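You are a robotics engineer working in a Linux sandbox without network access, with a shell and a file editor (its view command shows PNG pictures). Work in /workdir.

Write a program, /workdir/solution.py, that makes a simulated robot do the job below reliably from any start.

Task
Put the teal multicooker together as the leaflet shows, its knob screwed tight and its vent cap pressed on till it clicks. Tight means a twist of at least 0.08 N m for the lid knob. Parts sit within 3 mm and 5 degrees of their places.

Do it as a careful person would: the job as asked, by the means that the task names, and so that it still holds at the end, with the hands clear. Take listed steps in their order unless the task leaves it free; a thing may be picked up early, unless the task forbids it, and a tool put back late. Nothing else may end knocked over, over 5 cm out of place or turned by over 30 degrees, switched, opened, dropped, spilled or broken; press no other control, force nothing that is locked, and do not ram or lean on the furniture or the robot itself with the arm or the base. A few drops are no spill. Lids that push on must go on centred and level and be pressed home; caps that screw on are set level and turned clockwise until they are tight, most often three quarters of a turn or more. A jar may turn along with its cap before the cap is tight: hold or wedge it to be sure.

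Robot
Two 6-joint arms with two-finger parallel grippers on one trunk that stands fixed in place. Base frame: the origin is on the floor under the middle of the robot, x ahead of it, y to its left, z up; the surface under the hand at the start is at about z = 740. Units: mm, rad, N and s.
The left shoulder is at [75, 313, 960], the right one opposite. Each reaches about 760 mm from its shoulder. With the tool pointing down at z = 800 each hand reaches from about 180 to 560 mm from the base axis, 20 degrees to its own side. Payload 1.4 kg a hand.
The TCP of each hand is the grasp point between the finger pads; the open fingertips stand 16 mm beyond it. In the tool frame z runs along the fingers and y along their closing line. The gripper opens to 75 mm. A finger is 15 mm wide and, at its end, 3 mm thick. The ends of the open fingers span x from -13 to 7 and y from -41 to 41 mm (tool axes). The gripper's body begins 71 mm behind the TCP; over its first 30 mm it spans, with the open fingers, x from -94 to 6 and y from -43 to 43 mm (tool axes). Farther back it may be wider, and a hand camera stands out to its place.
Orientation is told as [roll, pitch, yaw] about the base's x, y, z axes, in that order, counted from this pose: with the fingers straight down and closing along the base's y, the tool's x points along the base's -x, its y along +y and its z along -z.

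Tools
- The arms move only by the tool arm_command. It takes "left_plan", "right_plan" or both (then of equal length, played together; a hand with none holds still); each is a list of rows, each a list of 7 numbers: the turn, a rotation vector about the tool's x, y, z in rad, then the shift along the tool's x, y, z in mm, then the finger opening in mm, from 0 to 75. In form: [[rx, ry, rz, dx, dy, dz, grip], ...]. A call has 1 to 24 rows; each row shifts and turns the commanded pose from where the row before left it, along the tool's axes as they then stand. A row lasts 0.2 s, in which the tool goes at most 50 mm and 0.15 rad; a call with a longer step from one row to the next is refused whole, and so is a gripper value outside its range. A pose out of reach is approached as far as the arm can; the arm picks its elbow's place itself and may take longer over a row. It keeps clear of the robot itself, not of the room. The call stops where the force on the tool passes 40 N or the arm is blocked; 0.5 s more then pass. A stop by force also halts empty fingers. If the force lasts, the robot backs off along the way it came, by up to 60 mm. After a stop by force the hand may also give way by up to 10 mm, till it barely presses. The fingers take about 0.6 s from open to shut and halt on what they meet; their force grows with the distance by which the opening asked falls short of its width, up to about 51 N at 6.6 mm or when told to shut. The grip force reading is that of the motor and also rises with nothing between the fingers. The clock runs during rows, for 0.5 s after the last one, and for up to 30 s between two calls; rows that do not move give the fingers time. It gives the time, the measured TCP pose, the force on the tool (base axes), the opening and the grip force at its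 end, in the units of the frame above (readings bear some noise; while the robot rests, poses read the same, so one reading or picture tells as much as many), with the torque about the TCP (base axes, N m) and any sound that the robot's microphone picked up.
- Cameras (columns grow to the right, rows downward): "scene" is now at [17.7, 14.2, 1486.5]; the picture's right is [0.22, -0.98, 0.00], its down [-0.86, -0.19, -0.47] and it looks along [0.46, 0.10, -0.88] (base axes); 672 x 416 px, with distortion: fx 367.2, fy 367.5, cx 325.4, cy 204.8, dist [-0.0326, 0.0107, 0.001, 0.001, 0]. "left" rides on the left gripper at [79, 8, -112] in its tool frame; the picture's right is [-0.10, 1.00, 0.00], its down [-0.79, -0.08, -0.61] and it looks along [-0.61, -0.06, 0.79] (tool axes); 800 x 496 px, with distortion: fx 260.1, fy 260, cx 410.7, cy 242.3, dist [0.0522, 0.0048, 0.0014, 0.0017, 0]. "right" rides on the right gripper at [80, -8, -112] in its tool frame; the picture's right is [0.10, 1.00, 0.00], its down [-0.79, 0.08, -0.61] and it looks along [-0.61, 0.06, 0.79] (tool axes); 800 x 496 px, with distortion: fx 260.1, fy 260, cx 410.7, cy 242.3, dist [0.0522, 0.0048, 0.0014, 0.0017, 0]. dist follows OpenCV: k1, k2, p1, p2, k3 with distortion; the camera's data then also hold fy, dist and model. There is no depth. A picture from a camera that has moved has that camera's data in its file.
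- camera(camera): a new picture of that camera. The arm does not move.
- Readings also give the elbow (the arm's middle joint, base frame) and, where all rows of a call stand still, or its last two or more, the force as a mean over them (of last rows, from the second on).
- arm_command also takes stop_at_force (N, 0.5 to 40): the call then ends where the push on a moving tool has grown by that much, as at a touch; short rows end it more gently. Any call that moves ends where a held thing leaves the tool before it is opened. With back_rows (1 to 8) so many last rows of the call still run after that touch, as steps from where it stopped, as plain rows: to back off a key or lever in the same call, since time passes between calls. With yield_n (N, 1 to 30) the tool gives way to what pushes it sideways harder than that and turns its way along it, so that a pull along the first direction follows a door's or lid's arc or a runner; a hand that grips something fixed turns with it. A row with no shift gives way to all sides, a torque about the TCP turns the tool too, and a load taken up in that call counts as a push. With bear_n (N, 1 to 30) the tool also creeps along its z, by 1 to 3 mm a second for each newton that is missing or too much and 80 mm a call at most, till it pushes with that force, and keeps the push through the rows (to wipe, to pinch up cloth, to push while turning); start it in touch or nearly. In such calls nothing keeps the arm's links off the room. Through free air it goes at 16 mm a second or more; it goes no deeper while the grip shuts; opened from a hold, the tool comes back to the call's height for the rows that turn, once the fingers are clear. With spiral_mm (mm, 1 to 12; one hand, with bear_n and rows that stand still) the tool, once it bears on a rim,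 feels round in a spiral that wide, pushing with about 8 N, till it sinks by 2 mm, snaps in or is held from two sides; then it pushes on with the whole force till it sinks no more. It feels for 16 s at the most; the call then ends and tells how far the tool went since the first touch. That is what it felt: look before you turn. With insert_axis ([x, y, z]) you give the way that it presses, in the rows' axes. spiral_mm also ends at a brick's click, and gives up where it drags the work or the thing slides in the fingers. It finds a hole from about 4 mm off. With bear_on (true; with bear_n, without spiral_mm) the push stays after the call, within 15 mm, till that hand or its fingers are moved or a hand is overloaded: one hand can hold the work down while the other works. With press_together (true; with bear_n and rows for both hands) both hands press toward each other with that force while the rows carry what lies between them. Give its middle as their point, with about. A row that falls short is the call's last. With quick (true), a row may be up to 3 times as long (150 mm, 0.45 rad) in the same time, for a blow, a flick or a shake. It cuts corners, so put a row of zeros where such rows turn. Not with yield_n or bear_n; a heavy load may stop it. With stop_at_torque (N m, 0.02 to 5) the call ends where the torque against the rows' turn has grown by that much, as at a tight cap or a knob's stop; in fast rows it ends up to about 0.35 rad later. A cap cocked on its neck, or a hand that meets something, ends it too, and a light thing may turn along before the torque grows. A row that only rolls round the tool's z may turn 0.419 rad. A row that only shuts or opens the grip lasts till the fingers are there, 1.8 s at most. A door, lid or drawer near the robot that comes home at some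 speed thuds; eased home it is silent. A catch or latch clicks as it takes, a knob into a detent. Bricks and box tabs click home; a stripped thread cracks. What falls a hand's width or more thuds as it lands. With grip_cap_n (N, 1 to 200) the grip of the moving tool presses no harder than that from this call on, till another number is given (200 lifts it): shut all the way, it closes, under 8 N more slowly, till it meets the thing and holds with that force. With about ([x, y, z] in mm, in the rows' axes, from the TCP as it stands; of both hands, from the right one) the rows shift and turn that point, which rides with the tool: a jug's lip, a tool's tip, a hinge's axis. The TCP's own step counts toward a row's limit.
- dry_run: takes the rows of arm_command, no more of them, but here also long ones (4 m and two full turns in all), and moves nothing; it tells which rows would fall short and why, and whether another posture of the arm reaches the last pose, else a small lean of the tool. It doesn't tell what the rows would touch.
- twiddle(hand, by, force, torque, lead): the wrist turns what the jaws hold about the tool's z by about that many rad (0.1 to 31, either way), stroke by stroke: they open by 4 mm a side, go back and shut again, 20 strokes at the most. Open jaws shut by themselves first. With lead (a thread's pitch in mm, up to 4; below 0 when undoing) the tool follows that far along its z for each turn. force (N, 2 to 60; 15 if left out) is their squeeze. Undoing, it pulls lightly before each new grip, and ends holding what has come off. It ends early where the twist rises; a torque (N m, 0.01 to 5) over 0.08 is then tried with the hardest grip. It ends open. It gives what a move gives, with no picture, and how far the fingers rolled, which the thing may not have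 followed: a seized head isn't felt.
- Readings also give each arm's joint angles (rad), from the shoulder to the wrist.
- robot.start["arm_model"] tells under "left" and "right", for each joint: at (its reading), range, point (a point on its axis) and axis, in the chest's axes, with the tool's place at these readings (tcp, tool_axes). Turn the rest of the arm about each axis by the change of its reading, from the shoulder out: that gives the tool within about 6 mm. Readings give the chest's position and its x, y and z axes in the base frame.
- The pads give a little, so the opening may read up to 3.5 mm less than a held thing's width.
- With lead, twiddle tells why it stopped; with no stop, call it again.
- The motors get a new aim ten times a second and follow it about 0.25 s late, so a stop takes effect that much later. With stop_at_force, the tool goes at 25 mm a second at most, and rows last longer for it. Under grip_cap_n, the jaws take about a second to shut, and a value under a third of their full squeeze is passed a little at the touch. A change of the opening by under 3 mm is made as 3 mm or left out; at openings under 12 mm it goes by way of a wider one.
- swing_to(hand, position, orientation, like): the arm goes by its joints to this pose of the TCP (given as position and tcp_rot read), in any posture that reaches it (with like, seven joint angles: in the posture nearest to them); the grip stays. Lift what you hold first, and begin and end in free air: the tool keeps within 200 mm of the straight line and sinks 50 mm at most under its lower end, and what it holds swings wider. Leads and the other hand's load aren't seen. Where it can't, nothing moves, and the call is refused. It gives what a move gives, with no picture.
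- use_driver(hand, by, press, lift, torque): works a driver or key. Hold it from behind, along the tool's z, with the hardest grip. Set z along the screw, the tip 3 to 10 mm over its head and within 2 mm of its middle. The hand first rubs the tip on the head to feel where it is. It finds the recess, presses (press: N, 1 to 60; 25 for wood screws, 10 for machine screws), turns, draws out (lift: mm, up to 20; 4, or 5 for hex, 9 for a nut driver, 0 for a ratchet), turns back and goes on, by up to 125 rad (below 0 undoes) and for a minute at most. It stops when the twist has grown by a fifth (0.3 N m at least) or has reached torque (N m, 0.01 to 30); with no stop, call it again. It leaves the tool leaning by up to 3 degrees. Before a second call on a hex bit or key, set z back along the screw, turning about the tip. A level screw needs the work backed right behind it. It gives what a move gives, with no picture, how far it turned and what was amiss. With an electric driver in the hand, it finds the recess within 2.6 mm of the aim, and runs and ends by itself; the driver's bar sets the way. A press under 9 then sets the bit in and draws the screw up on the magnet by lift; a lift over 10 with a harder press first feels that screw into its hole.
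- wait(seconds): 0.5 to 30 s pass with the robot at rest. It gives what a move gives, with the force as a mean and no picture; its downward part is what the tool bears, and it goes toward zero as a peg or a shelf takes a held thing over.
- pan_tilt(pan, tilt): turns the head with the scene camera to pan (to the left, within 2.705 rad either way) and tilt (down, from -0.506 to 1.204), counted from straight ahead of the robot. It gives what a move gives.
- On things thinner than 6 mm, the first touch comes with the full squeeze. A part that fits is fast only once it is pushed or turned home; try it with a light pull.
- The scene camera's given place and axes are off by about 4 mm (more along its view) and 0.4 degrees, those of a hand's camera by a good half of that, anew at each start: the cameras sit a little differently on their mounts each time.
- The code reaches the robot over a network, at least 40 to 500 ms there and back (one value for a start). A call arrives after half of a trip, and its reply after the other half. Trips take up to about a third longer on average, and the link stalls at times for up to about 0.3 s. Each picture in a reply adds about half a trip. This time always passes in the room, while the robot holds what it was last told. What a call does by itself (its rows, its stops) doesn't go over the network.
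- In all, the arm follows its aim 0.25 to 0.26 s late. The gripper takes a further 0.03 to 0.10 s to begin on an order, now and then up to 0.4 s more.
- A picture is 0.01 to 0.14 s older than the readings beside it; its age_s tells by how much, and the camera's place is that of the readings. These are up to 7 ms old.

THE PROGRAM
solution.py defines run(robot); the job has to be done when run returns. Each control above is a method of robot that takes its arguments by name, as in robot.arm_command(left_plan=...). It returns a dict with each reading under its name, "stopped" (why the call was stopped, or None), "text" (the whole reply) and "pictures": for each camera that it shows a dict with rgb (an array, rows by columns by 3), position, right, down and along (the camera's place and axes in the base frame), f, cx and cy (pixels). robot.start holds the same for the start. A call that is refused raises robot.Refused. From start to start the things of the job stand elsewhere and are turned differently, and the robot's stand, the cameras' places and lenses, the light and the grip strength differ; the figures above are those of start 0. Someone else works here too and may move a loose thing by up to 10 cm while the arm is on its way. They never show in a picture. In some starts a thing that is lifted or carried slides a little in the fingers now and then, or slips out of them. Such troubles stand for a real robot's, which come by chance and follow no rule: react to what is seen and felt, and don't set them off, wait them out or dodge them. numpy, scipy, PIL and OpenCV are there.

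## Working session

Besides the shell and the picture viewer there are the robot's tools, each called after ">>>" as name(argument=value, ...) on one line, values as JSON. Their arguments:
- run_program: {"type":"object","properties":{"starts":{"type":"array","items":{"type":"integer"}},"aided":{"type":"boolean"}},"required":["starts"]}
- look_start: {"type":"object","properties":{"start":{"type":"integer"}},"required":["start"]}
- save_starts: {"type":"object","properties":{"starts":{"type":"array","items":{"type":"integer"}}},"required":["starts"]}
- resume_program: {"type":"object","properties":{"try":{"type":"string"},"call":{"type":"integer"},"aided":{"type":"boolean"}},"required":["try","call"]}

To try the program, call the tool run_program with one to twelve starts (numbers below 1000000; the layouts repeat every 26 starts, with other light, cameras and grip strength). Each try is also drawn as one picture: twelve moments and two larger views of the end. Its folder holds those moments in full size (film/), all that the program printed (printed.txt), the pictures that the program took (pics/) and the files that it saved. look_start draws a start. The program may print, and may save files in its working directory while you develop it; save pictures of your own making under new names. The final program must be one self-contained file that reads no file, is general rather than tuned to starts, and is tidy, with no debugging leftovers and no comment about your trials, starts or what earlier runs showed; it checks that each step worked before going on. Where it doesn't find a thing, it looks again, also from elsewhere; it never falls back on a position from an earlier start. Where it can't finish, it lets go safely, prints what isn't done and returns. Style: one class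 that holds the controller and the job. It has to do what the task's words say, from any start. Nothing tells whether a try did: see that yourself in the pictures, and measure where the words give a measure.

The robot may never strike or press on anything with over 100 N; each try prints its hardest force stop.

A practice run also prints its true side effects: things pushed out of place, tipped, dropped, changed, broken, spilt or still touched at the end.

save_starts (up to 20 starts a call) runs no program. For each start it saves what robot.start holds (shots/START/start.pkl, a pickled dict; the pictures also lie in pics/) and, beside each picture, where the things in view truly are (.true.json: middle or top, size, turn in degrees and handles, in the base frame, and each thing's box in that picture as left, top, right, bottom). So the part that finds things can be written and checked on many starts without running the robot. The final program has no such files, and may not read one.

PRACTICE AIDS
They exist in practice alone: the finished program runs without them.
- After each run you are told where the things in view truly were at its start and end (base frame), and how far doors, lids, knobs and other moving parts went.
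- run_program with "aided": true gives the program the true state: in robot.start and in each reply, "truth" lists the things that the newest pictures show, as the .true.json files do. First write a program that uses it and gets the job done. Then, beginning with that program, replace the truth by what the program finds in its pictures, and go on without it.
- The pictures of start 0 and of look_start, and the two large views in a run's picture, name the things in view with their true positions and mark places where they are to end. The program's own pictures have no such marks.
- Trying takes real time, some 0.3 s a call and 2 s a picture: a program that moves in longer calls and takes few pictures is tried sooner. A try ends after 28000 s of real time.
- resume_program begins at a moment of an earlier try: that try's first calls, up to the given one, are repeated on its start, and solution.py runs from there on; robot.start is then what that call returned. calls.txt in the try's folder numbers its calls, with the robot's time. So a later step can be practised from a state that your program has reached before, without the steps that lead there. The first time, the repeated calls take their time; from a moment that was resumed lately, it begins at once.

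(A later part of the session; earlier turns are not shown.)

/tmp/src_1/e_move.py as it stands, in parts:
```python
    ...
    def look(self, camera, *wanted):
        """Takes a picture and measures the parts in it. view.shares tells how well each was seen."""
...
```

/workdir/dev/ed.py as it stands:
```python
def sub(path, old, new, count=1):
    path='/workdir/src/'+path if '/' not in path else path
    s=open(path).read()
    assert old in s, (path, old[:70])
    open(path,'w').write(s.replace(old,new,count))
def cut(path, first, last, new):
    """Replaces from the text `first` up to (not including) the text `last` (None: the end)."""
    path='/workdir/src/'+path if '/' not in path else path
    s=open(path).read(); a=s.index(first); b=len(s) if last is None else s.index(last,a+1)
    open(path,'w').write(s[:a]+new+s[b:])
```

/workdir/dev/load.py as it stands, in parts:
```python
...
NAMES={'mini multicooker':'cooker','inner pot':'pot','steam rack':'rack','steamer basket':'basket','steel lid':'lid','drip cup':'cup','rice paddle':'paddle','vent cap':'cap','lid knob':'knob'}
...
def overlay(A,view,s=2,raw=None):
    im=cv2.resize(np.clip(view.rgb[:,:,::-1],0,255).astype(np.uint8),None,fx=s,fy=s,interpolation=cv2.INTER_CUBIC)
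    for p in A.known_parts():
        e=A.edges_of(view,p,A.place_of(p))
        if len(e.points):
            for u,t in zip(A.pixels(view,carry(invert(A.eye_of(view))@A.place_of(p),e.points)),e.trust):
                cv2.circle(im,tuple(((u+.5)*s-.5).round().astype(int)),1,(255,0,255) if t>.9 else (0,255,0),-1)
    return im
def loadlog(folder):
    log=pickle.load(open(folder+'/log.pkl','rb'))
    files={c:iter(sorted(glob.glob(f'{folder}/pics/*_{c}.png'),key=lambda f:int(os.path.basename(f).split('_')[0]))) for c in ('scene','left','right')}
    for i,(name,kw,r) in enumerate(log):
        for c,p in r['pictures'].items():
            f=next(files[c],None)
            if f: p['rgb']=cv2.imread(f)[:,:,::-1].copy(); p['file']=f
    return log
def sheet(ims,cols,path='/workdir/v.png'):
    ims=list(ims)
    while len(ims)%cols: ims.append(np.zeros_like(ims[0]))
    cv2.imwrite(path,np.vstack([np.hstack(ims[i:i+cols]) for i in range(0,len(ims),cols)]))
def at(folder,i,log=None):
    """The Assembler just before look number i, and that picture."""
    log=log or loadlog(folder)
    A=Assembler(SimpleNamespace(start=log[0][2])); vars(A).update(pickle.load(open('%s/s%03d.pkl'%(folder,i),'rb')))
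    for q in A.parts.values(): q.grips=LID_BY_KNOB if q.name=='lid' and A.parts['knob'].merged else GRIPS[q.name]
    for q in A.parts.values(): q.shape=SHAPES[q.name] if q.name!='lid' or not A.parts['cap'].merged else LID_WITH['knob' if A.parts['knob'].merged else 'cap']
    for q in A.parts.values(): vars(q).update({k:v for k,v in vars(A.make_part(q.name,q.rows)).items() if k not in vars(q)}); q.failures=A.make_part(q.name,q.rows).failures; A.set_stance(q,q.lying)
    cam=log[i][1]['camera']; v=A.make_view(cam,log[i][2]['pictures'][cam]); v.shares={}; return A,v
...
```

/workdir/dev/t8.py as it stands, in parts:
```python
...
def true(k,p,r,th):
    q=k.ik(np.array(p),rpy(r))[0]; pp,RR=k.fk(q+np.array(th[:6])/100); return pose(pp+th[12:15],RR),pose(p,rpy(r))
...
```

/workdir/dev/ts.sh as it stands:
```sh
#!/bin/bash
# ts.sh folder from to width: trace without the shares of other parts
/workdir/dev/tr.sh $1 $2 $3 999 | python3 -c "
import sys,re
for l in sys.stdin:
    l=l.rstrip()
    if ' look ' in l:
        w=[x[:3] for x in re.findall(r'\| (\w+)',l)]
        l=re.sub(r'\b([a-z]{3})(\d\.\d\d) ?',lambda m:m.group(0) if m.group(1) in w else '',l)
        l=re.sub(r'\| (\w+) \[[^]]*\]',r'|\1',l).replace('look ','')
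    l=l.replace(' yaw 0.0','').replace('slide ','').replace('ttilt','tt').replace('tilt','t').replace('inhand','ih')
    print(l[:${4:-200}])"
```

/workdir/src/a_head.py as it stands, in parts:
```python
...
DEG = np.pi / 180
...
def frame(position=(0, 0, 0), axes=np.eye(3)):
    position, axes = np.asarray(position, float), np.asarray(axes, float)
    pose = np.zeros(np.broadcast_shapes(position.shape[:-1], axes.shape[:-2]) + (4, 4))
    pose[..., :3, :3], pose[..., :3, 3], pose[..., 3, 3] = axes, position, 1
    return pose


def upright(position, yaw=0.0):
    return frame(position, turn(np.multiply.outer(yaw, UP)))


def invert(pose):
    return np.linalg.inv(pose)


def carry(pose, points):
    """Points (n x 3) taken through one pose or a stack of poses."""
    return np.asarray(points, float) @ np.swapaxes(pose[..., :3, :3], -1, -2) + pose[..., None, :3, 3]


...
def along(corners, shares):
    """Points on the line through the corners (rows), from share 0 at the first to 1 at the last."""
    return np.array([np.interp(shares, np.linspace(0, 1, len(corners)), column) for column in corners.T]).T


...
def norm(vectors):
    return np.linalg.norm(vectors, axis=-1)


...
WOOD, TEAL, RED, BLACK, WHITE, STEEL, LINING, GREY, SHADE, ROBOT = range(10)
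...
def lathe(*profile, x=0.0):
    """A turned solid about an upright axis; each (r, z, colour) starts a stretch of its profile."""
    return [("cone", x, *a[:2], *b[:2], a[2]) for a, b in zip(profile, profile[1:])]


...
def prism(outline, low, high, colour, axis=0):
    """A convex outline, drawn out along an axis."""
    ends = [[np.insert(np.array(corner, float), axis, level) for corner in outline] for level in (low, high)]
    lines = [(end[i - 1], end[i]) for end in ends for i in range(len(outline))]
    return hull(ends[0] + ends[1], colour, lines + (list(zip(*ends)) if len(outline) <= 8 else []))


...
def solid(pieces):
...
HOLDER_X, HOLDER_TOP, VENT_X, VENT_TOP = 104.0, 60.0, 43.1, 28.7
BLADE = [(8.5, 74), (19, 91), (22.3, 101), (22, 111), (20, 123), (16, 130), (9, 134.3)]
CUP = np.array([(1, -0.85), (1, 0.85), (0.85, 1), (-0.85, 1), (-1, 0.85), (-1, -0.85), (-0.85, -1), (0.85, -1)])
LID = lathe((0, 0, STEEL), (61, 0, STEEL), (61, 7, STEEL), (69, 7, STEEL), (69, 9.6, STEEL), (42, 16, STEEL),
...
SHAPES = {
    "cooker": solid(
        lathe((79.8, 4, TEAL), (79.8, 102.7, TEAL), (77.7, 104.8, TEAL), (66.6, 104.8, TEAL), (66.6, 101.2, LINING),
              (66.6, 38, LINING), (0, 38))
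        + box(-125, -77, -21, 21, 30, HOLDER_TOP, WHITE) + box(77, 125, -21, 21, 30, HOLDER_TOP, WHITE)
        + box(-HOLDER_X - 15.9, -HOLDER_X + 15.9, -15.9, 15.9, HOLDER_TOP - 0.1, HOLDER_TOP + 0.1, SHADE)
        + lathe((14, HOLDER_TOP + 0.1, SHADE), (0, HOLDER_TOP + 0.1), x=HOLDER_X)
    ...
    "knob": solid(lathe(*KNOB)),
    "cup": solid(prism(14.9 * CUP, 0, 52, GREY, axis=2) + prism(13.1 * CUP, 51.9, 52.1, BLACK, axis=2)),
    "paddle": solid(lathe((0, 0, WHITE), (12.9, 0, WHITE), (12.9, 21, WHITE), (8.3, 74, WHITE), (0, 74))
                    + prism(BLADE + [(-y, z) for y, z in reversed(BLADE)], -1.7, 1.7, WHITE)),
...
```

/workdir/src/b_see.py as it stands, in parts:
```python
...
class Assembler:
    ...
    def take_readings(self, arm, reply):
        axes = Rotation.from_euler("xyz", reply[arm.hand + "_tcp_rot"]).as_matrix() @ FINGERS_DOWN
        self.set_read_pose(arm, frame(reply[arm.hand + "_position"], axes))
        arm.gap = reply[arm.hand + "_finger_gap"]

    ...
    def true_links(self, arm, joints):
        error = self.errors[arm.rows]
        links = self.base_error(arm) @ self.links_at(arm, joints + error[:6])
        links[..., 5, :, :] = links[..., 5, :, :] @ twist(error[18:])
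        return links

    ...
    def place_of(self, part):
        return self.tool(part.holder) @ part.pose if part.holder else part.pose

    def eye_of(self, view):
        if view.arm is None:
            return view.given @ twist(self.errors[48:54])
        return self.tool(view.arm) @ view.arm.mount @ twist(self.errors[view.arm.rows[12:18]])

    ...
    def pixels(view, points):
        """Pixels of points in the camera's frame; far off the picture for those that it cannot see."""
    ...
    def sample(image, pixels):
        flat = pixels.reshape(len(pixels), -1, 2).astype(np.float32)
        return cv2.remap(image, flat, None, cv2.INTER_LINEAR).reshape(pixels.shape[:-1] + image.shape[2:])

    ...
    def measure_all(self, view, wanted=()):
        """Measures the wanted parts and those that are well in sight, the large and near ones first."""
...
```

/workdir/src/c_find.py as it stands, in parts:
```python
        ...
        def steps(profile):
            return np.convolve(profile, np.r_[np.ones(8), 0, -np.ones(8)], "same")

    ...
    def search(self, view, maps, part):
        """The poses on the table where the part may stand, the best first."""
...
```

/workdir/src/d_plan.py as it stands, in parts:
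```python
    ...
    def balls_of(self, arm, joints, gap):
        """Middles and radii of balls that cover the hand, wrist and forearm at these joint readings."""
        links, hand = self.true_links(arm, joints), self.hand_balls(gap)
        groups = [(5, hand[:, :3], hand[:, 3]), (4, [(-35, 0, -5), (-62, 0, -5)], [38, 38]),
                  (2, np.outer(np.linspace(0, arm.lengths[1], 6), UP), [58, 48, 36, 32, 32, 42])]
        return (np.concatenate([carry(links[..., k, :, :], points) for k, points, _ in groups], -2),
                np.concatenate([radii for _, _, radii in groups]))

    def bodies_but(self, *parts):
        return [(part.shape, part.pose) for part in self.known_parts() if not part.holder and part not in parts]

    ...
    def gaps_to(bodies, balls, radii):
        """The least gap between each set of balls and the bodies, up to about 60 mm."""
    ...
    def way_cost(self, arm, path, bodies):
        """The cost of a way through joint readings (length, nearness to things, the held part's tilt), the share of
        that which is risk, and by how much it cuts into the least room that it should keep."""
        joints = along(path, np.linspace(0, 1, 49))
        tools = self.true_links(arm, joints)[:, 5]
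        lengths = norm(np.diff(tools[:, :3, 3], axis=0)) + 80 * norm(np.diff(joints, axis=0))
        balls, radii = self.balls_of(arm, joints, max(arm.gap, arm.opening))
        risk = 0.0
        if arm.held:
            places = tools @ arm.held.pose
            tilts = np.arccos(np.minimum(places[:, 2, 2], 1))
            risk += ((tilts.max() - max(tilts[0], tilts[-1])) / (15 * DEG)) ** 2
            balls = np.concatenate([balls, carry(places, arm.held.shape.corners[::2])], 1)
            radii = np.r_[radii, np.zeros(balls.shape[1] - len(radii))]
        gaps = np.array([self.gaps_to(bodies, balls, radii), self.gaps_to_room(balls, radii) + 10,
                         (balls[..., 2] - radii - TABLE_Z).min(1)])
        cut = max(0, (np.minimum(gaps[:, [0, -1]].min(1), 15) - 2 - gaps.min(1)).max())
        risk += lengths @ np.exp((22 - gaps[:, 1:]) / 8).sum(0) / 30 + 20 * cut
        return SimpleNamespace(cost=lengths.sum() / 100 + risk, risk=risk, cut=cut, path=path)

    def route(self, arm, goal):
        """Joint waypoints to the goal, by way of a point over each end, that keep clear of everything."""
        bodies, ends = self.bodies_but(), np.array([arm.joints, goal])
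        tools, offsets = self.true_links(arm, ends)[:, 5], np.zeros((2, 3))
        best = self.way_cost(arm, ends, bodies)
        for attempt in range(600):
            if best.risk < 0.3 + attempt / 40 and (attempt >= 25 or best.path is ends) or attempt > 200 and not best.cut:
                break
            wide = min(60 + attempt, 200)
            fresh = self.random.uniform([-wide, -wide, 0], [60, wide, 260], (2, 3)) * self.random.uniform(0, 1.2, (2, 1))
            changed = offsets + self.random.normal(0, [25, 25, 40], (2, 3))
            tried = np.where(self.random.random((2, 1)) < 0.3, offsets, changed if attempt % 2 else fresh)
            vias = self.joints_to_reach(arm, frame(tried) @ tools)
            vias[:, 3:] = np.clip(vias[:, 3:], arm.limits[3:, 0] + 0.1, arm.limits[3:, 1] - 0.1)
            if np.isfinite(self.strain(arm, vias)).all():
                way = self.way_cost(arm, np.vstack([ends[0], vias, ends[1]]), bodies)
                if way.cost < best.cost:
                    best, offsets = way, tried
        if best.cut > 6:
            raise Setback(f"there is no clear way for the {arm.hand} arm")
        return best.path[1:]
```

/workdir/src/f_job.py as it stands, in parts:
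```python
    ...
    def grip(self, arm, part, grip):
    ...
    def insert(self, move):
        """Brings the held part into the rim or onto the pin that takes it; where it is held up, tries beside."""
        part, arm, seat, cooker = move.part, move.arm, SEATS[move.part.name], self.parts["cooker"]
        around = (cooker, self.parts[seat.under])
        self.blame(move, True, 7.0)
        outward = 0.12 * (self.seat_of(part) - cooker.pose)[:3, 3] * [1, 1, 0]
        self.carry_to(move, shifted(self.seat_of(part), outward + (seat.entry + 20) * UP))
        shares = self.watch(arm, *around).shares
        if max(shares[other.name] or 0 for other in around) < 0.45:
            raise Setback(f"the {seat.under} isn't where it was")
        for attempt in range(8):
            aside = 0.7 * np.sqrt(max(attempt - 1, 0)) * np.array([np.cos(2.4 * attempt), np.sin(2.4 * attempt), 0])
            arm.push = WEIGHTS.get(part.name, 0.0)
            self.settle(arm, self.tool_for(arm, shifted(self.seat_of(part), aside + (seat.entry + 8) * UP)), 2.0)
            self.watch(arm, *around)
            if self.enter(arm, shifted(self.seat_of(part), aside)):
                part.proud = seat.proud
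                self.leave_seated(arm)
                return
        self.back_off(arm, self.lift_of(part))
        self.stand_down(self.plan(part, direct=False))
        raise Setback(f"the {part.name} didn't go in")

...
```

View /workdir/v.png

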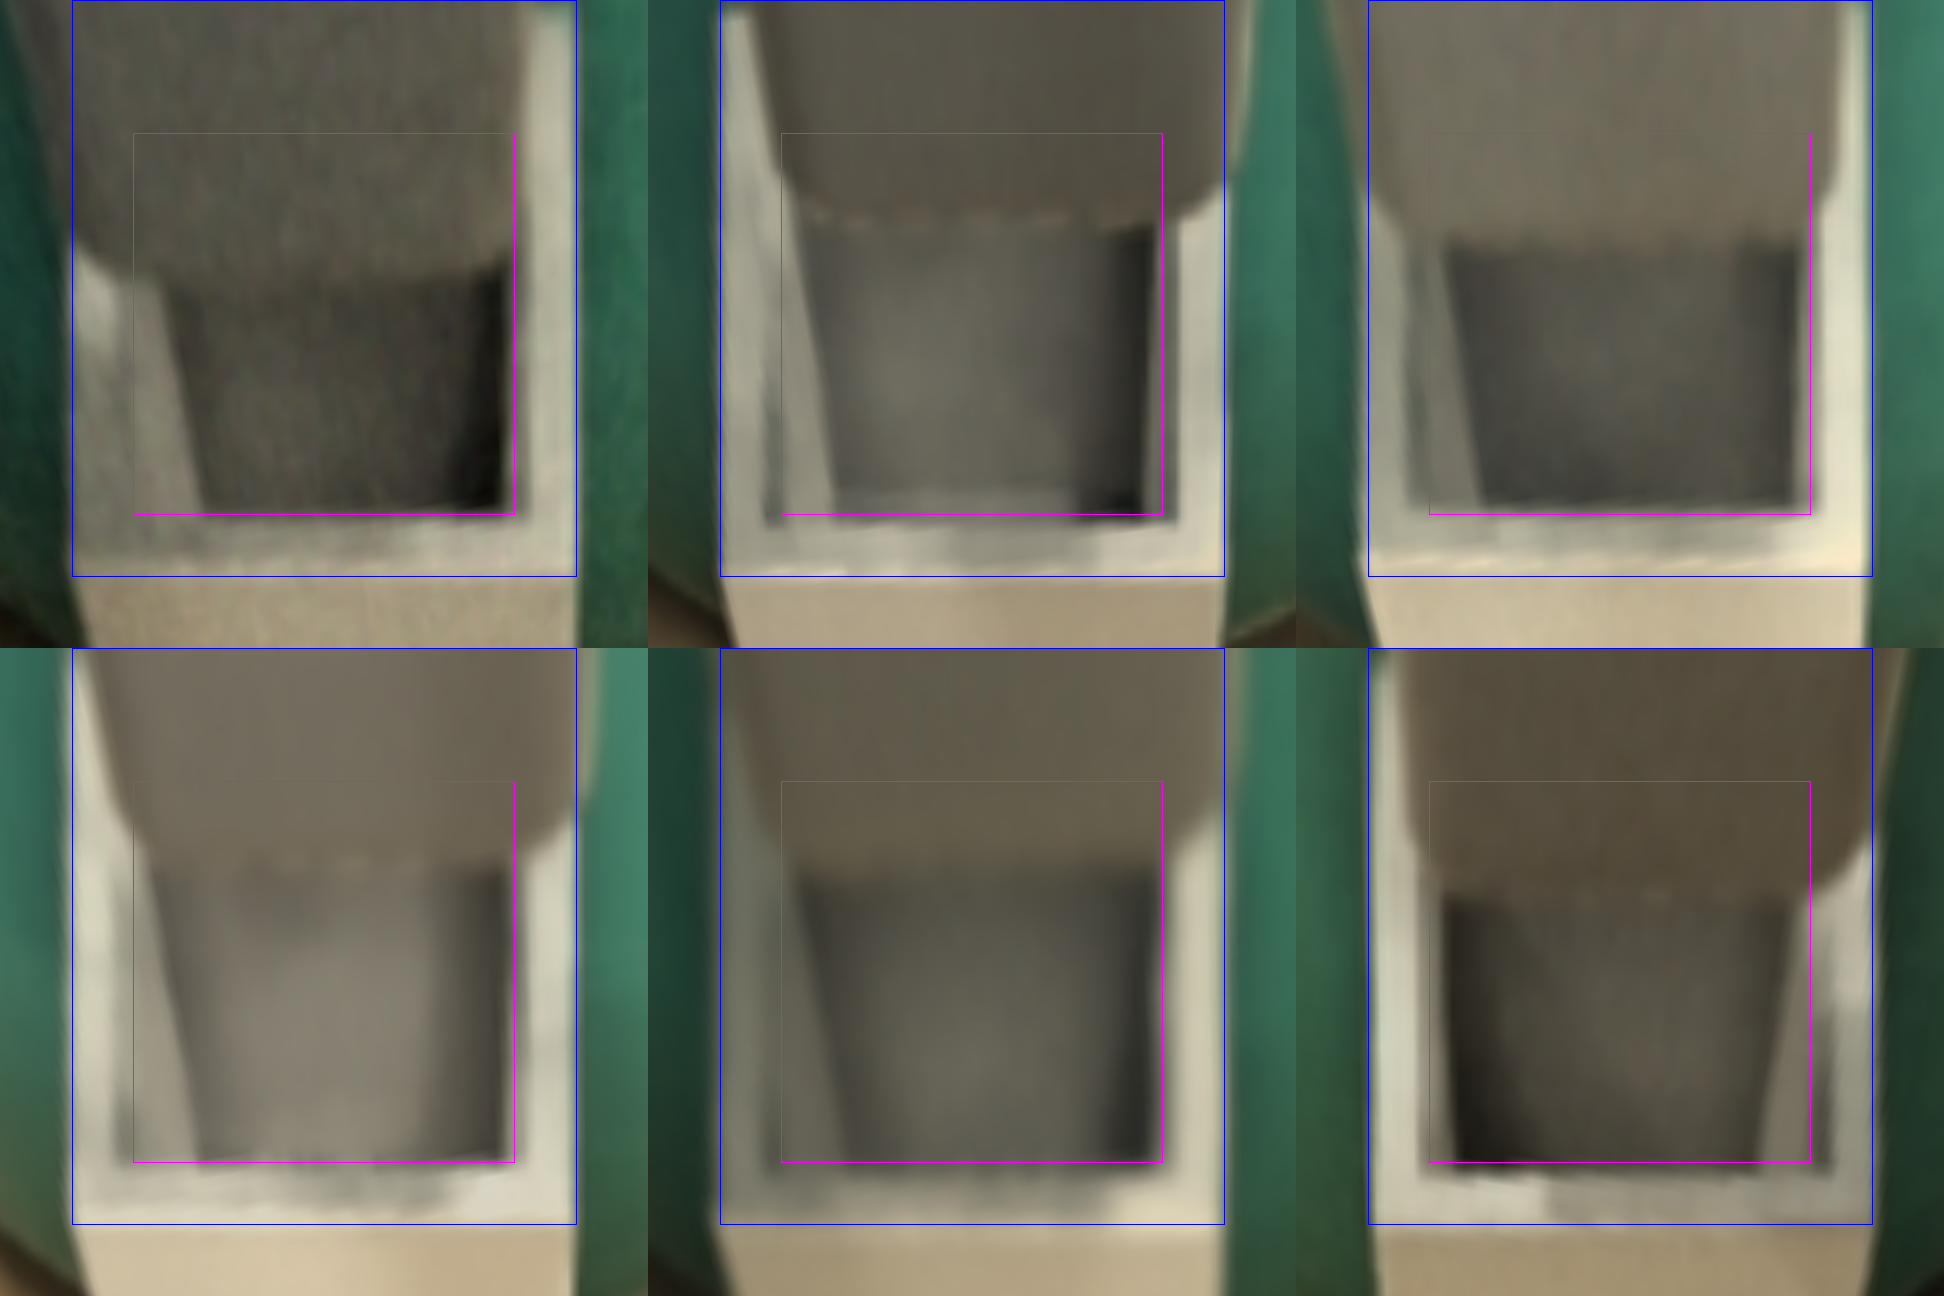

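```bash
cd /workdir; sed -i 's/box(-HOLDER_X - 15.9, -HOLDER_X + 15.9, -15.9, 15.9,/box(-HOLDER_X - 17, -HOLDER_X + 17, -17, 17,/' src/a_head.py; cat > /tmp/t.py <<'EOF'
exec(open('/workdir/dev/load.py').read())
import re
ims=[]
for f in ['034_start105','034_start111','034_start139','034_start127']:
    f='/workdir/runs/'+f; L=open(f+'/trace.txt').read().split('\n')
    k=next(k for k,l in enumerate(L) if 'INSERT pad' in l); i=next(int(l.split()[0]) for l in L[k+1:] if ' look ' in l)
    A,v=at(f,i); A.measure_all(v,['paddle','cooker']); c=A.parts['cooker']
    g=np.stack(np.meshgrid(np.arange(-27,27,1/8),np.arange(77,131,1/8),indexing='xy'),-1)
    P=np.stack([g[...,1],g[...,0],np.full(g.shape[:2],60.)],-1)
    im=np.clip(A.sample(v.rgb,A.pixels(v,carry(invert(A.eye_of(v))@c.pose,P.reshape(-1,3)).reshape(P.shape)))[:,:,::-1]*.9,0,255).astype(np.uint8).copy()
    U=lambda x,y:(int((y+27)*8),int((x-77)*8))
    cv2.circle(im,U(104,0),14*8,(255,0,255)); cv2.rectangle(im,U(125,-21),U(77,21),(255,0,0))
    ims.append(im)
for f in ['034_start105','034_start111','034_start139','034_start127']:
    f='/workdir/runs/'+f; L=open(f+'/trace.txt').read().split('\n')
    k=next(k for k,l in enumerate(L) if 'TAKE cup' in l); i=[int(l.split()[0]) for l in L[k+1:] if ' look ' in l][1]
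    A,v=at(f,i); A.measure_all(v,['cup']); p=A.parts['cup']
    u=A.pixels(v,carry(invert(A.eye_of(v))@A.place_of(p),[p.shape.middle]))[0]; h,s=54,4
    im=overlay(A,v,s); x,y=(u*s).astype(int); ims.append(im[y-h*s:y+h*s,x-h*s:x+h*s])
sheet(ims,4)
EOF
python3 /tmp/t.py; python3 -c "
import json;print([t for t in json.load(open('/workdir/shots/0/pics/000_scene.true.json'))['things'] if 'cup' in t['name'] or 'paddle' in t['name']])"
```

```text
[{'name': 'drip cup', 'centre': [535.0, 501.0, 766.0], 'size': [30.0, 30.0, 52.0], 'yaw': -135.0, 'tilt': 0, 'foot_top_z': [740.0, 792.0], 'box': [173, 112, 194, 136]}, {'name': 'rice paddle', 'centre': [420.0, 481.0, 807.0], 'size': [26.0, 45.0, 135.0], 'yaw': -163.0, 'tilt': 0, 'foot_top_z': [740.0, 875.0], 'box': [146, 132, 181, 173]}]
```

View /workdir/v.png

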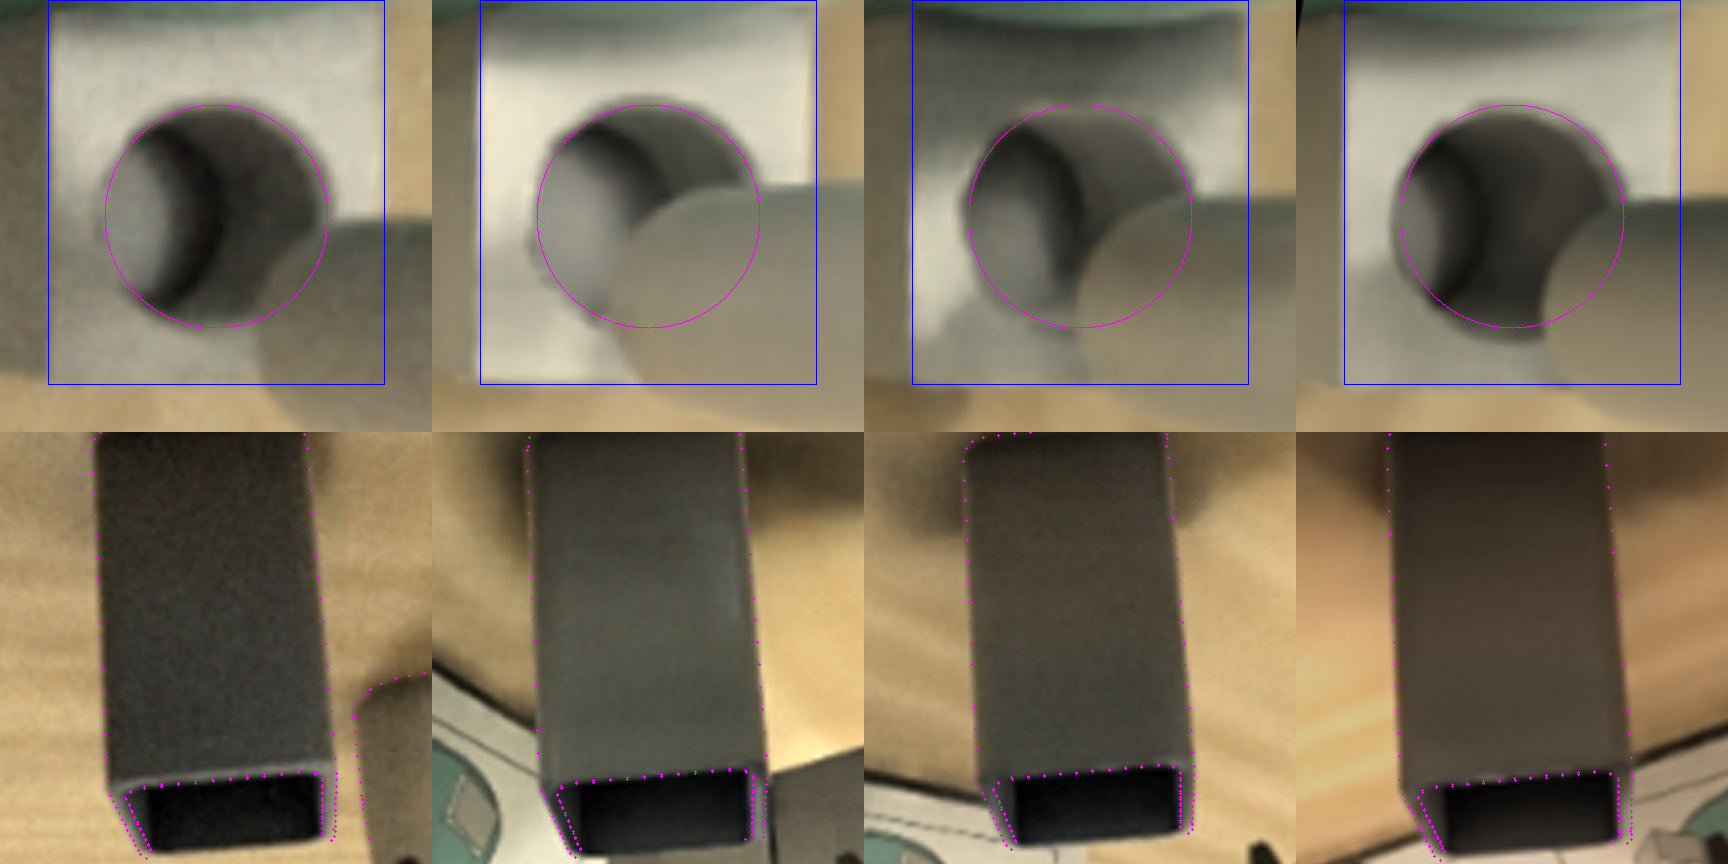

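```bash
cd /workdir; cat > dev/t32.py <<'EOF'
"""t32.py part 'shape expression;...' folders: replays the looks from the grasp to the entry with other models; bias against the cooker"""
exec(open('/workdir/dev/load.py').read())
import re
name=sys.argv[1]; variants=sys.argv[2].split(';'); R={v:[] for v in variants}
def octa(w,c): return [(w,c-w),(w,w-c),(w-c,w),(c-w,w),(-w,w-c),(-w,c-w),(c-w,-w),(w-c,-w)]
def cup(w,c,i,lo=0,hi=52): return solid(prism(octa(w,c),lo,hi,GREY,axis=2)+prism(octa(i,1.5),hi-.1,hi+.1,BLACK,axis=2))
def paddle(r=12.9,k=1.0,lo=0): return solid(lathe((0,lo,WHITE),(r,lo,WHITE),(r,21,WHITE),(8.3,74,WHITE),(0,74))+prism([(y*k,z) for y,z in BLADE]+[(-y*k,z) for y,z in reversed(BLADE)],-1.7,1.7,WHITE))
for f in sys.argv[3:]:
    L=open(f+'/trace.txt').read().split('\n'); ins=[k for k,l in enumerate(L) if 'INSERT '+name in l]
    if not ins: continue
    k0=max(k for k in range(ins[0]) if 'TAKE '+name in L[k]); steps=[]; n=0
    if int(re.search(r'tilt (-?\d+)',L[k0]).group(1))<0: continue
    for k in range(k0,len(L)):
        if ' look ' in L[k]: steps.append(int(L[k].split()[0])); n+=k>ins[0]
        if 'fingers 0' in L[k]: steps.append(-int(L[k].split()[0]))
        if n==2: break
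    log=loadlog(f)
    for var in variants:
        SHAPES[name]=eval(var); A,v=at(f,steps[0],log); p=A.parts[name]; arm=v.arm; A.set_fingers=lambda *a:None; A.watch=lambda *a:None
        for i in steps:
            A.take_readings(arm,log[abs(i)][2] if i<0 else log[i-1][2] if 'left_position' in log[i-1][2] else log[i][2])
            if i<0: A.grip(arm,p,p.grips[0]); continue
            A.robot.camera=lambda camera:log[i][2]
            v=A.look(arm.hand,p,*[A.parts['cooker']]*(i>=steps[-2]))
        T={NAMES[t['name']]:t for t in log[i][2]['truth'] if t['name'] in NAMES}; c=A.parts['cooker']
        C=upright(T['cooker']['centre'],T['cooker']['yaw']*DEG)@frame((0,2.5,-52.4))
        d=carry(invert(c.pose)@A.place_of(p),[p.shape.middle*[0,0,0]+[0,0,26 if name=='cup' else 67.3]])[0]-carry(invert(C),[T[name]['centre']])[0]
        eye=carry(invert(c.pose),[A.eye_of(v)[:3,3]])[0]-carry(invert(c.pose),[A.place_of(p)[:3,3]])[0]; e=eye[:2]/norm(eye[:2])
        R[var].append([d[:2]@e,d[1]*e[0]-d[0]*e[1],d[2],v.shares[name]*10])
for var in variants: r=np.array(R[var]); print(var,'toward eye, across, up, share: mean',r.mean(0),'sd',r.std(0),'n',len(r))
EOF
(python3 dev/t32.py cup 'cup(14.9,2.2,13.1);cup(14.5,2.2,13.1);cup(14.9,3.5,13.1)' runs/034* runs/028_start[23]* > /tmp/a.txt 2>&1 & python3 dev/t32.py cup 'cup(14.9,2.2,12.6);cup(14.5,2.2,12.7,0.5,51.5);cup(14.9,2.2,13.1,1,52)' runs/034* runs/028_start[23]* > /tmp/b.txt 2>&1; wait); cat /tmp/a.txt /tmp/b.txt
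```

```text
cup(14.9,2.2,13.1) toward eye, across, up, share: mean [-2.4  0.1 -0.5  6. ] sd [0.5 0.7 0.4 0.8] n 12
cup(14.5,2.2,13.1) toward eye, across, up, share: mean [-1.4  0.2 -0.4  5.7] sd [0.7 0.7 0.4 0.6] n 12
cup(14.9,3.5,13.1) toward eye, across, up, share: mean [-1.8  0.1 -0.5  5.8] sd [0.5 0.7 0.4 0.8] n 12
cup(14.9,2.2,12.6) toward eye, across, up, share: mean [-1.9  0.1 -0.4  6.1] sd [0.6 0.6 0.4 0.5] n 12
cup(14.5,2.2,12.7,0.5,51.5) toward eye, across, up, share: mean [-0.1  0.1  0.3  5.6] sd [0.7 0.6 0.4 0.4] n 12
cup(14.9,2.2,13.1,1,52) toward eye, across, up, share: mean [-1.6  0.1 -0.4  6.1] sd [0.8 0.7 0.4 0.7] n 12
```

```bash
cd /workdir; (python3 dev/t32.py cup 'cup(14.9,3.2,12.6,0.8,52);cup(14.7,3,12.6,0.8,51.8);cup(15,4,12.6,1,52)' runs/034* runs/028_start[23]* > /tmp/a.txt 2>&1 & (python3 dev/t32.py cup 'cup(14.7,2.2,12.5,1,52)' runs/034* runs/028_start[23]*; python3 dev/t32.py paddle 'paddle();paddle(12.7,0.985,0.5)' runs/034* runs/028_start[23]*) > /tmp/b.txt 2>&1; wait); cat /tmp/a.txt /tmp/b.txt
```

```text
cup(14.9,3.2,12.6,0.8,52) toward eye, across, up, share: mean [-0.8  0.1 -0.3  6. ] sd [0.6 0.6 0.4 0.6] n 12
cup(14.7,3,12.6,0.8,51.8) toward eye, across, up, share: mean [-0.1  0.   0.   5.9] sd [0.6 0.6 0.4 0.5] n 12
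cup(15,4,12.6,1,52) toward eye, across, up, share: mean [-0.6  0.1 -0.3  6. ] sd [0.7 0.6 0.4 0.6] n 12
cup(14.7,2.2,12.5,1,52) toward eye, across, up, share: mean [-0.3  0.  -0.1  6.1] sd [0.6 0.6 0.4 0.5] n 12
paddle() toward eye, across, up, share: mean [-0.8 -0.4 -0.2  8.9] sd [0.8 0.6 0.9 0.4] n 10
paddle(12.7,0.985,0.5) toward eye, across, up, share: mean [-0.2 -0.3  0.3  8.8] sd [0.8 0.6 0.8 0.4] n 10
```

```bash
cd /workdir; cat > /tmp/e.py <<'EOF'
exec(open('/workdir/dev/ed.py').read())
sub('a_head.py','''CUP = np.array([(1, -0.85), (1, 0.85), (0.85, 1), (-0.85, 1), (-1, 0.85), (-1, -0.85), (-0.85, -1), (0.85, -1)])''',
'''CUP = np.array([(1, -0.82), (1, 0.82), (0.82, 1), (-0.82, 1), (-1, 0.82), (-1, -0.82), (-0.82, -1), (0.82, -1)])''')
sub('a_head.py','''prism(14.9 * CUP, 0, 52, GREY, axis=2) + prism(13.1 * CUP, 51.9, 52.1, BLACK, axis=2)''','''prism(14.7 * CUP, 0.9, 51.9, GREY, axis=2) + prism(12.6 * CUP, 51.8, 52, BLACK, axis=2)''')
sub('a_head.py','''lathe((0, 0, WHITE), (12.9, 0, WHITE), (12.9, 21, WHITE),''','''lathe((0, 0.4, WHITE), (12.7, 0.4, WHITE), (12.7, 21, WHITE),''')
sub('a_head.py','''(19, 91), (22.3, 101), (22, 111), (20, 123), (16, 130)''','''(18.8, 91), (22, 101), (21.7, 111), (19.8, 123), (15.8, 130)''')
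EOF
python3 /tmp/e.py; cat > dev/t33.py <<'EOF'
"""attempts per insertion"""
import sys,re,collections
N=collections.defaultdict(list)
for f in sys.argv[1:]:
    cur=None
    for l in open(f+'/trace.txt'):
        m=re.search(r'INSERT (\w+)',l)
        if m: cur=m.group(1); n=0; N[cur].append([0,f.split('/')[-1].replace('_start','s')+':'+l.split()[0]])
        elif cur and ('LETGO' in l or 'STAND' in l or 'RECOVER' in l): cur=None
        elif cur and ' look ' in l and re.search(r'\| %s [^|]*off \[[^]]* (\S+) *\]'%cur,l):
            z=float(re.search(r'\| %s [^|]*?off \[([^]]*)\]'%cur,l).group(1).split()[2])
            if z>dict(pot=60,rack=70,basket=17,lid=8,cap=11,knob=13,cup=24,paddle=24)[cur]: N[cur][-1][0]+=1
for n,v in N.items(): print(n,len(v),sorted(collections.Counter(a-1 for a,b in v).items()),[(a-1,b) for a,b in v if a>3])
EOF
python3 dev/t33.py runs/024* runs/027* runs/028* runs/032*119 runs/034*
```

```text
pot 31 [(-1, 1), (1, 29), (2, 1)] []
rack 32 [(-1, 1), (1, 31)] []
basket 30 [(1, 30)] []
lid 29 [(1, 29)] []
cap 29 [(1, 27), (2, 1), (3, 1)] [(3, '034s127:242')]
knob 29 [(1, 27), (2, 2)] []
cup 34 [(1, 24), (2, 2), (3, 1), (5, 1), (8, 6)] [(3, '024s18:448'), (8, '027s13:519'), (5, '027s16:418'), (8, '034s139:444'), (8, '034s148:415'), (8, '034s148:521'), (8, '034s148:619'), (8, '034s154:485')]
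paddle 29 [(1, 24), (2, 3), (4, 1), (8, 1)] [(4, '028s32:462'), (8, '028s32:534')]
```

```bash
cd /workdir; sed -i 's/aside = 0.7 \* np.sqrt/aside = 0.9 * np.sqrt/' src/f_job.py; grep -H "CENTRED rack" runs/028*/trace.txt runs/03[24]*/trace.txt | sed -E 's/runs.//; s/.trace.txt//; s/ +/ /g' | cut -c1-120; dev/ts.sh 034_start127 14 27 170;  dev/ts.sh 034_start127 65 74 170; dev/ts.sh 034_start114 116 126 170
```

```text
028_start15:100 CENTRED rack True [-1.4 0.2] true [-1.4 0.4] [-1.4 0.4]
028_start17:105 CENTRED rack True [-0.9 -0.1] true [-0.4 -0.4] [-0.4 0.6]
028_start27:101 CENTRED rack True [2. 0.1] true [ 0.2 -2.5] [-0.8 -1.5]
028_start29:113 CENTRED rack True [-0.8 0.3] true [-1.6 0.4] [-0.6 -0.6]
028_start31:110 CENTRED rack True [-1.7 0.2] true [-2.8 0.2] [-0.8 0.2]
028_start32: 87 CENTRED rack True [-1. 0.] true [-2.1 -0.3] [-1.1 -0.3]
028_start36:155 CENTRED rack True [-1.1 1.3] true [-1.6 1.3] [-0.6 1.3]
032_start119:103 CENTRED rack True [0.3 0.8] true [-1.2 -1.2] [-1.2 -0.2]
032_start25:252 CENTRED rack True [-0.8 1.2] true [-0.5 1.3] [-0.5 1.3]
034_start105:113 CENTRED rack True [0.6 1.4] true [-2.2 -1.2] [-1.2 0.8]
034_start109:122 CENTRED rack True [-1.3 -0.2] true [-0.8 -0.8] [ 0.2 -0.8]
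034_start111:102 CENTRED rack True [-0.2 -0.2] true [-0.4 0.4] [-0.4 1.4]
034_start114:162 CENTRED rack True [-0.3 -0.4] true [-1. -0.5] [-1. -0.5]
034_start127:148 CENTRED rack True [-1.4 0.4] true [-1.4 0.4] [-0.4 0.4]
034_start139: 81 CENTRED rack True [-0. -0.6] true [0.5 0.4] [0.5 0.4]
034_start148: 97 CENTRED rack True [-0.4 0.4] true [-0.8 -0.3] [-0.8 1.7]
034_start154:109 CENTRED rack False [-2.1 0.5] true [-2.5 0. ] [-0.5 0. ]
034_start154:142 CENTRED rack True [-0.5 -0.7] true [-1.5 0. ] [-1.5 0. ]
 14 fingers 0 14.6
 15 left coo0.67 |cooker ih [6.9 72.6 92.4] [-0.3 -0.1 0.6] ERR [8.4 1.3 2.1] tt 0 dyaw 1
 16 l miss [-4.8 2 -10.3] push 9.0
 17 l miss [-2.6 -1.4 -2.6] push 9.0
 18 left coo0.70 |cooker ih [7.1 72.7 92.3] [-0.5 0 0.4] ERR [8.7 0.9 4.2] tt 1 dyaw -0
 18 STAND cooker
 19 TEXT stopped in row 6 (left hand): the held thing left the tool; the commanded pose is now the measured one ['stopped in row 6 (left hand): the held thing left the to
 19 FORGET cooker
 19 RECOVER Setback: the cooker slipped out of the fingers.
 22 scene 
 22 FOUND scene cooker [475.4 63.5 740] up yaw -172 share 0.83 [467.0, 63.0, 792.0]
 22 TAKE cooker left cost 17.5 heading 90 kind 0 t 8 spot [330 140] yaw 285 t 75
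 23 travel left [63.5 62.8 133 110.6 174.9 -74.7]
 24 left coo0.08 |cooker ERR [35.1 47.1 2.4] tt 0 dyaw -1
 24 FORGET cooker
 24 RECOVER Setback: the cooker isn't where it was.
 27 scene 
 27 FOUND scene cooker [448.1 19.2 740] up yaw -171 share 0.84 [440.0, 19.0, 792.0]
 27 TAKE cooker left cost 17.4 heading 105 kind 0 t 24 spot [350 110] yaw 285 t 112
 65 l miss [-2.8 -2.3 -5.5] push 1.5
 66 l miss [-0.2 -0.5 -1.1] push 1.5
 67 left pot0.71 |pot ih [7.6 -64.8 85.2] [1 0.1 -0.1] ERR [8.6 4.6 0.2] tt 1
 67 INSERT pot
 68 TEXT stopped in row 11 (left hand): the held thing left the tool; the commanded pose is now the measured one ['stopped in row 11 (left hand): the held thing left the 
 68 FORGET pot
 68 RECOVER Setback: the pot slipped out of the fingers.
 71 scene 
 71 FOUND scene pot [283.5 489.1 740] up yaw -0 share 0.89 [276.0, 481.0, 782.0]
 71 TAKE pot left cost 2.9 heading 60 kind 0 t 24 spot None yaw 300 t 121
 72 travel left [-46.2 8.2 219.3 54.8 140.6 58.1]
 73 left pot0.86 |pot ERR [7.1 7.7 0.5] tt 0
 74 l miss [0.4 0.2 0.3]
116 right rac0.97 |rack ih [14.6 0.1 35] [0.1 0 -0.1] ERR [0.8 -2.1 4.3] tt 0
117 r miss [-4.4 -0.7 -11.6] push 0.5
118 r miss [-1.5 -0.3 -3] push 0.5
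119 right rac0.89 |rack ih [14.8 0.1 34.9] [0 0.2 -0] ERR [0.6 -2.1 5.4] tt 0
119 INSERT rack
120 TEXT stopped in row 8 (right hand): the held thing left the tool; the commanded pose is now the measured one ['stopped in row 8 (right hand): the held thing left the 
120 FORGET rack
120 RECOVER Setback: the rack slipped out of the fingers.
123 scene 
123 FOUND scene rack [598.8 -80.3 740] up yaw 0 share 0.98 [598.0, -79.0, 765.0]
124 travel left [1.7 0.1 177.2 127.1 155.7 -0.5]
125 left 
125 FOUND left cup [680 502.6 740] up yaw 38 share 0.98 [680.0, 502.0, 766.0]
125 TAKE rack right cost 7.4 heading 30 kind 1 t 46 spot None yaw 195 t 43
```

```bash
cd /workdir; cat > dev/slips.py <<'EOF'
"""every slip: time since the grip, lift and way"""
import sys,pickle,re,glob,numpy as np
for f in sys.argv[1:]:
    L=open(f+'/trace.txt').read().split('\n')
    if not any('slipped' in l for l in L): continue
    log=pickle.load(open(f+'/log.pkl','rb')); lifts=0
    for k,l in enumerate(L):
        if 'fingers 0 ' in l: g=int(l.split()[0]); lifts+=1
        if 'slipped' in l:
            i=int(l.split()[0]); a,b=log[g][2],log[i][2]; h='left' if 'left_plan' in log[i][1] else 'right'
            d=np.subtract(b[h+'_position'],a[h+'_position'])
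            print(f[5:],l.split('the ')[1].split()[0],'grip no',lifts,'t %.0f'%b['time'],'since grip %.1f'%(b['time']-a['time']),'moved',d.round(),[round(log[j][2]['time']-a['time'],1) for j in range(g,i) if 'time' in log[j][2]])
EOF
python3 dev/slips.py runs/02[01]* runs/024* runs/02[78]* runs/03[24]*; python3 dev/events.py runs/02[01]* runs/024* runs/02[78]* runs/03[24]* 2>&1 | cut -c1-150 | head -40; tail -3 runs/024_start13/printed.txt
```

```text
020_start6 paddle grip no 19 t 810 since grip 2.9 moved [ 0.  1. 22.] [0.0]
021_start6 pot grip no 1 t 48 since grip 2.7 moved [ 1.  1. 21.] [0.0]
021_start6 rack grip no 4 t 184 since grip 4.1 moved [-2.  2. 94.] [0.0]
024_start13 lid grip no 5 t 229 since grip 3.8 moved [-2.  3. 18.] [0.0, 1.9, 2.8]
024_start14 pot grip no 1 t 61 since grip 2.1 moved [ 2.  0. 21.] [0.0]
034_start109 pot grip no 2 t 132 since grip 2.1 moved [ 3.  1. 25.] [0.0]
034_start114 rack grip no 3 t 265 since grip 6.2 moved [-25.  36. 146.] [0.0, 1.8, 2.8]
034_start127 cooker grip no 1 t 59 since grip 6.4 moved [ 16. -14. 102.] [0.0, 2.6, 3.4]
034_start127 pot grip no 3 t 196 since grip 7.1 moved [-55. -19. 188.] [0.0, 2.0, 2.9]
020_start1 
020_start10 
020_start2 
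020_start4 
020_start6 433:STOP
020_start7 109:basket[ 4 -1 13  1 -1  0]
020_start8 
020_start9 
021_start10 
021_start6 14:STOP 100:STOP
024_start13 153:STOP 202:STOP 240:STOP 55:rack[0 0 0 1 1 2]
024_start14 19:STOP 80:rack[0 0 0 3 0 4] 471:paddle[-3  0  2  0 -2  0] 475:paddle[-2  0  7  0 -2  0]
024_start15 410:cup[-1  0  2  0 -1  0] 418:cup[-2 -1  1  1 -1 -1]
024_start16 173-174:cap[ -8 -28   0] 174-175:cap[ -6 -23   0] 175-176:cap[-12 -45   0]
024_start17 174-175:lid[44 39  0] 175-176:lid[14 12  0]
024_start18 516:paddle[-3  0  0  0 -2  0]
024_start19 33-34:pot[ 20 -15   0] 34-35:pot[ 29 -20   0] 35-36:pot[ 6 -5  0] 53:pot[2 0 0 1 1 0] 89:rack[ 0  0  0 -1  0 -2]
024_start20 440:cup[-4  0  2  0 -2  0]
024_start21 4-5:cooker[5 4 1] 5-6:cooker[43 33 -1] 6-7:cooker[29 21  0]
024_start22 229-230:knob[-52  -4   0] 230-231:knob[-16  -1   0] 231-232:knob[-24  -1   0]
024_start23 
024_start24 
027_start13 129-130:basket[-50 -69   0] 20:pot[ 2 -2 -2  0  1  0] 76:rack[0 0 0 1 0 2] 533:cup[-3 -2  1  1 -2  1] 614:cup[-2  0  2  0 -2  0]
027_start16 96:rack[ 2  0 -2  0  4  0]
028_start15 412-413:cup[-5 67  0]
028_start17 
028_start25 
028_start27 4-5:cooker[-43  50   0] 30:pot[-3  0  2  0 -1  0]
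028_start29 167:lid[2 0 4 0 0 1]
028_start31 
028_start32 39-40:rack[ 9 25  0] 40-41:rack[ 6 18  0] 41-42:rack[12 33  0] 628-629:knob[ 3 -4  1] 629-630:knob[-3  4 -1] 467:paddle[ 3 -3 -2  2  1  1]
028_start36 63:cooker[-12  -2  -2   2   0  -9] 68:cooker[ 6  1  4 -1  3  0] 97:pot[ 1  1  2 -1  0  0]
032_start119 
032_start25 284:STOP 307:STOP 25:pot[ 6  4 -3  0  3  0] 57:pot[ 5  4 -2  0  2  0] 107:pot[ 0 -1 -2  1  0  0] 145:pot[ 1 -1 -1  1  1  0] 168:pot[ 1 -5 
034_start105 
034_start109 33-34:pot[56 21  1] 34-35:pot[ 8  3 -1] 52:STOP
034_start111 118:basket[3 0 1 0 3 0] 427:cup[2 0 2 0 0 0]
034_start114 120:STOP 237-238:cap[13 50  0] 238-239:cap[2 8 0] 239-240:cap[ 6 26  0] 60:cooker[ 4  2  3 -1  2  0] 88:pot[ 2  1  3 -1  1  0]
034_start127 19:STOP 23-24:cooker[-21 -35   0] 68:STOP 213:lid[-1  0  1  0 -2  0]
034_start139 
Setback: the right arm was stopped on its way.
Setback: the right arm was stopped on its way.
Not done: putting the lid in its place, putting the cap in its place, pressing the cap on, putting the knob in its place, screwing the knob tight, setting the lid straight, putting the cup in its place, putting the paddle in its place, checking the whole.
```

```bash
cd /workdir; cat > /tmp/e.py <<'EOF'
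exec(open('/workdir/dev/ed.py').read())
sub('d_plan.py','''        """The cost of a way through joint readings (length, nearness to things, the held part's tilt), the share of
        that which is risk, and by how much it cuts into the least room that it should keep."""''','''        """The cost of a way through joint readings (length, nearness to things, a held part's tilt and height), the
        share of that which is risk, and by how much it cuts into the least room that it should keep."""''')
sub('d_plan.py','''            risk += ((tilts.max() - max(tilts[0], tilts[-1])) / (15 * DEG)) ** 2
''','''            risk += ((tilts.max() - max(tilts[0], tilts[-1])) / (15 * DEG)) ** 2
            risk += (places[:, 2, 3].max() - places[[0, -1], 2, 3].max()) / 12
''')
sub('d_plan.py','''if best.risk < 0.3 + attempt / 40 and (attempt >= 25 or best.path is ends)''','''if best.risk < 0.3 + attempt / 40 and (attempt >= (100 if arm.held else 25) or best.path is ends)''')
EOF
python3 /tmp/e.py; cat > /tmp/t.py <<'EOF'
exec(open('/workdir/dev/load.py').read())
import re
for f in sys.argv[1:]:
    L=open(f+'/trace.txt').read().split('\n'); log=loadlog(f); o=f[5:]
    for k,l in enumerate(L):
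        m=re.search(r'(INSERT|STAND) (\w+)',l)
        if m and ' look ' in L[k-1] and 'travel' in L[k+1]:
            i=int(l.split()[0]); A,v=at(f,i,log); arm=v.arm; goal=np.array(re.search(r'\[([^]]*)\]',L[k+1]).group(1).split(),float)/100
            t=time.time(); path=np.vstack([arm.joints,A.route(arm,goal)]); t=time.time()-t
            q=along(path,np.linspace(0,1,49)); P=A.true_links(arm,q)[:,5]@arm.held.pose
            b,r=A.balls_of(arm,q,40); g=min(A.gaps_to(A.bodies_but(),carry(P,arm.held.shape.corners),0.)[3:-3].min(),A.gaps_to(A.bodies_but(),b,r)[3:-3].min())
            old=[np.array(log[j][2][arm.hand+'_position']) for j in (i,)]
            o+=' %s +%d g%d %.0fs'%(m.group(2)[:3],P[:,2,3].max()-P[[0,-1],2,3].max(),g,t)
    print(o,flush=True)
EOF
(python3 /tmp/t.py runs/034_start1[01]* > /tmp/a.txt 2>&1 & python3 /tmp/t.py runs/034_start1[2-5]* > /tmp/b.txt 2>&1; wait); cat /tmp/a.txt /tmp/b.txt
```

```text
Traceback (most recent call last):
  File "/tmp/t.py", line 12, in <module>
    old=[np.array(log[j][2][arm.hand+'_position']) for j in (i,)]
                  ~~~~~~~~~^^^^^^^^^^^^^^^^^^^^^^
KeyError: 'left_position'
Traceback (most recent call last):
  File "/tmp/t.py", line 12, in <module>
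    old=[np.array(log[j][2][arm.hand+'_position']) for j in (i,)]
                  ~~~~~~~~~^^^^^^^^^^^^^^^^^^^^^^
KeyError: 'left_position'
```

```bash
cd /workdir; sed -i '/old=\[np/d' /tmp/t.py; cp /tmp/t.py dev/t34.py; (python3 dev/t34.py runs/034_start1[01]* > /tmp/a.txt 2>&1 & python3 dev/t34.py runs/034_start1[2-5]* > /tmp/b.txt 2>&1; wait); cat /tmp/a.txt /tmp/b.txt
```

```text
034_start105 coo +15 g29 0s pot +19 g22 1s rac +3 g29 0s bas +17 g23 1s lid +25 g24 1s cap +0 g22 0s kno +7 g21 0s cup +11 g22 1s pad +62 g25 1s
034_start109 coo +15 g57 0s pot +16 g23 1s rac +3 g29 0s bas +24 g24 1s lid +32 g26 1s cap +9 g22 1s kno +0 g20 0s cup +181 g42 1s cup +0 g19 0s pad +15 g23 1s
034_start111 coo +15 g51 0s pot +24 g23 1s rac +3 g29 0s bas +19 g22 1s lid +29 g25 1s cap +0 g19 0s kno +0 g21 0s cup +11 g15 1s pad +36 g26 1s
034_start114 coo +27 g18 1s pot +22 g23 1s rac +7 g29 0s bas +16 g23 1s lid +21 g24 1s cap +1 g20 0s kno +2 g20 0s
034_start127 coo +30 g34 1s pot +34 g26 1s rac +3 g29 0s bas +21 g19 1s lid +38 g25 1s cap +5 g21 0s kno +0 g20 0s cup +4 g20 0s pad +18 g23 1s
034_start139 pot +28 g24 1s rac +12 g31 0s bas +19 g24 1s lid +17 g59 1s lid +24 g23 1s cap +0 g22 0s kno +9 g21 0s cup +16 g24 1s pad +8 g23 1s
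034_start148 coo +9 g60 0s pot +18 g23 1s rac +6 g30 0s bas +22 g21 1s lid +32 g26 1s cap +14 g21 1s kno +0 g20 0s cup +16 g23 1s cup +19 g24 1s cup +5 g21 0s cup +24 g25 1s pad +155 g25 1s
034_start154 coo +18 g36 1s pot +22 g23 1s rac +10 g30 0s rac +0 g26 0s bas +20 g23 1s lid +18 g23 1s cap +0 g22 0s kno +0 g20 0s cup +16 g23 1s pad +1 g21 1s
```

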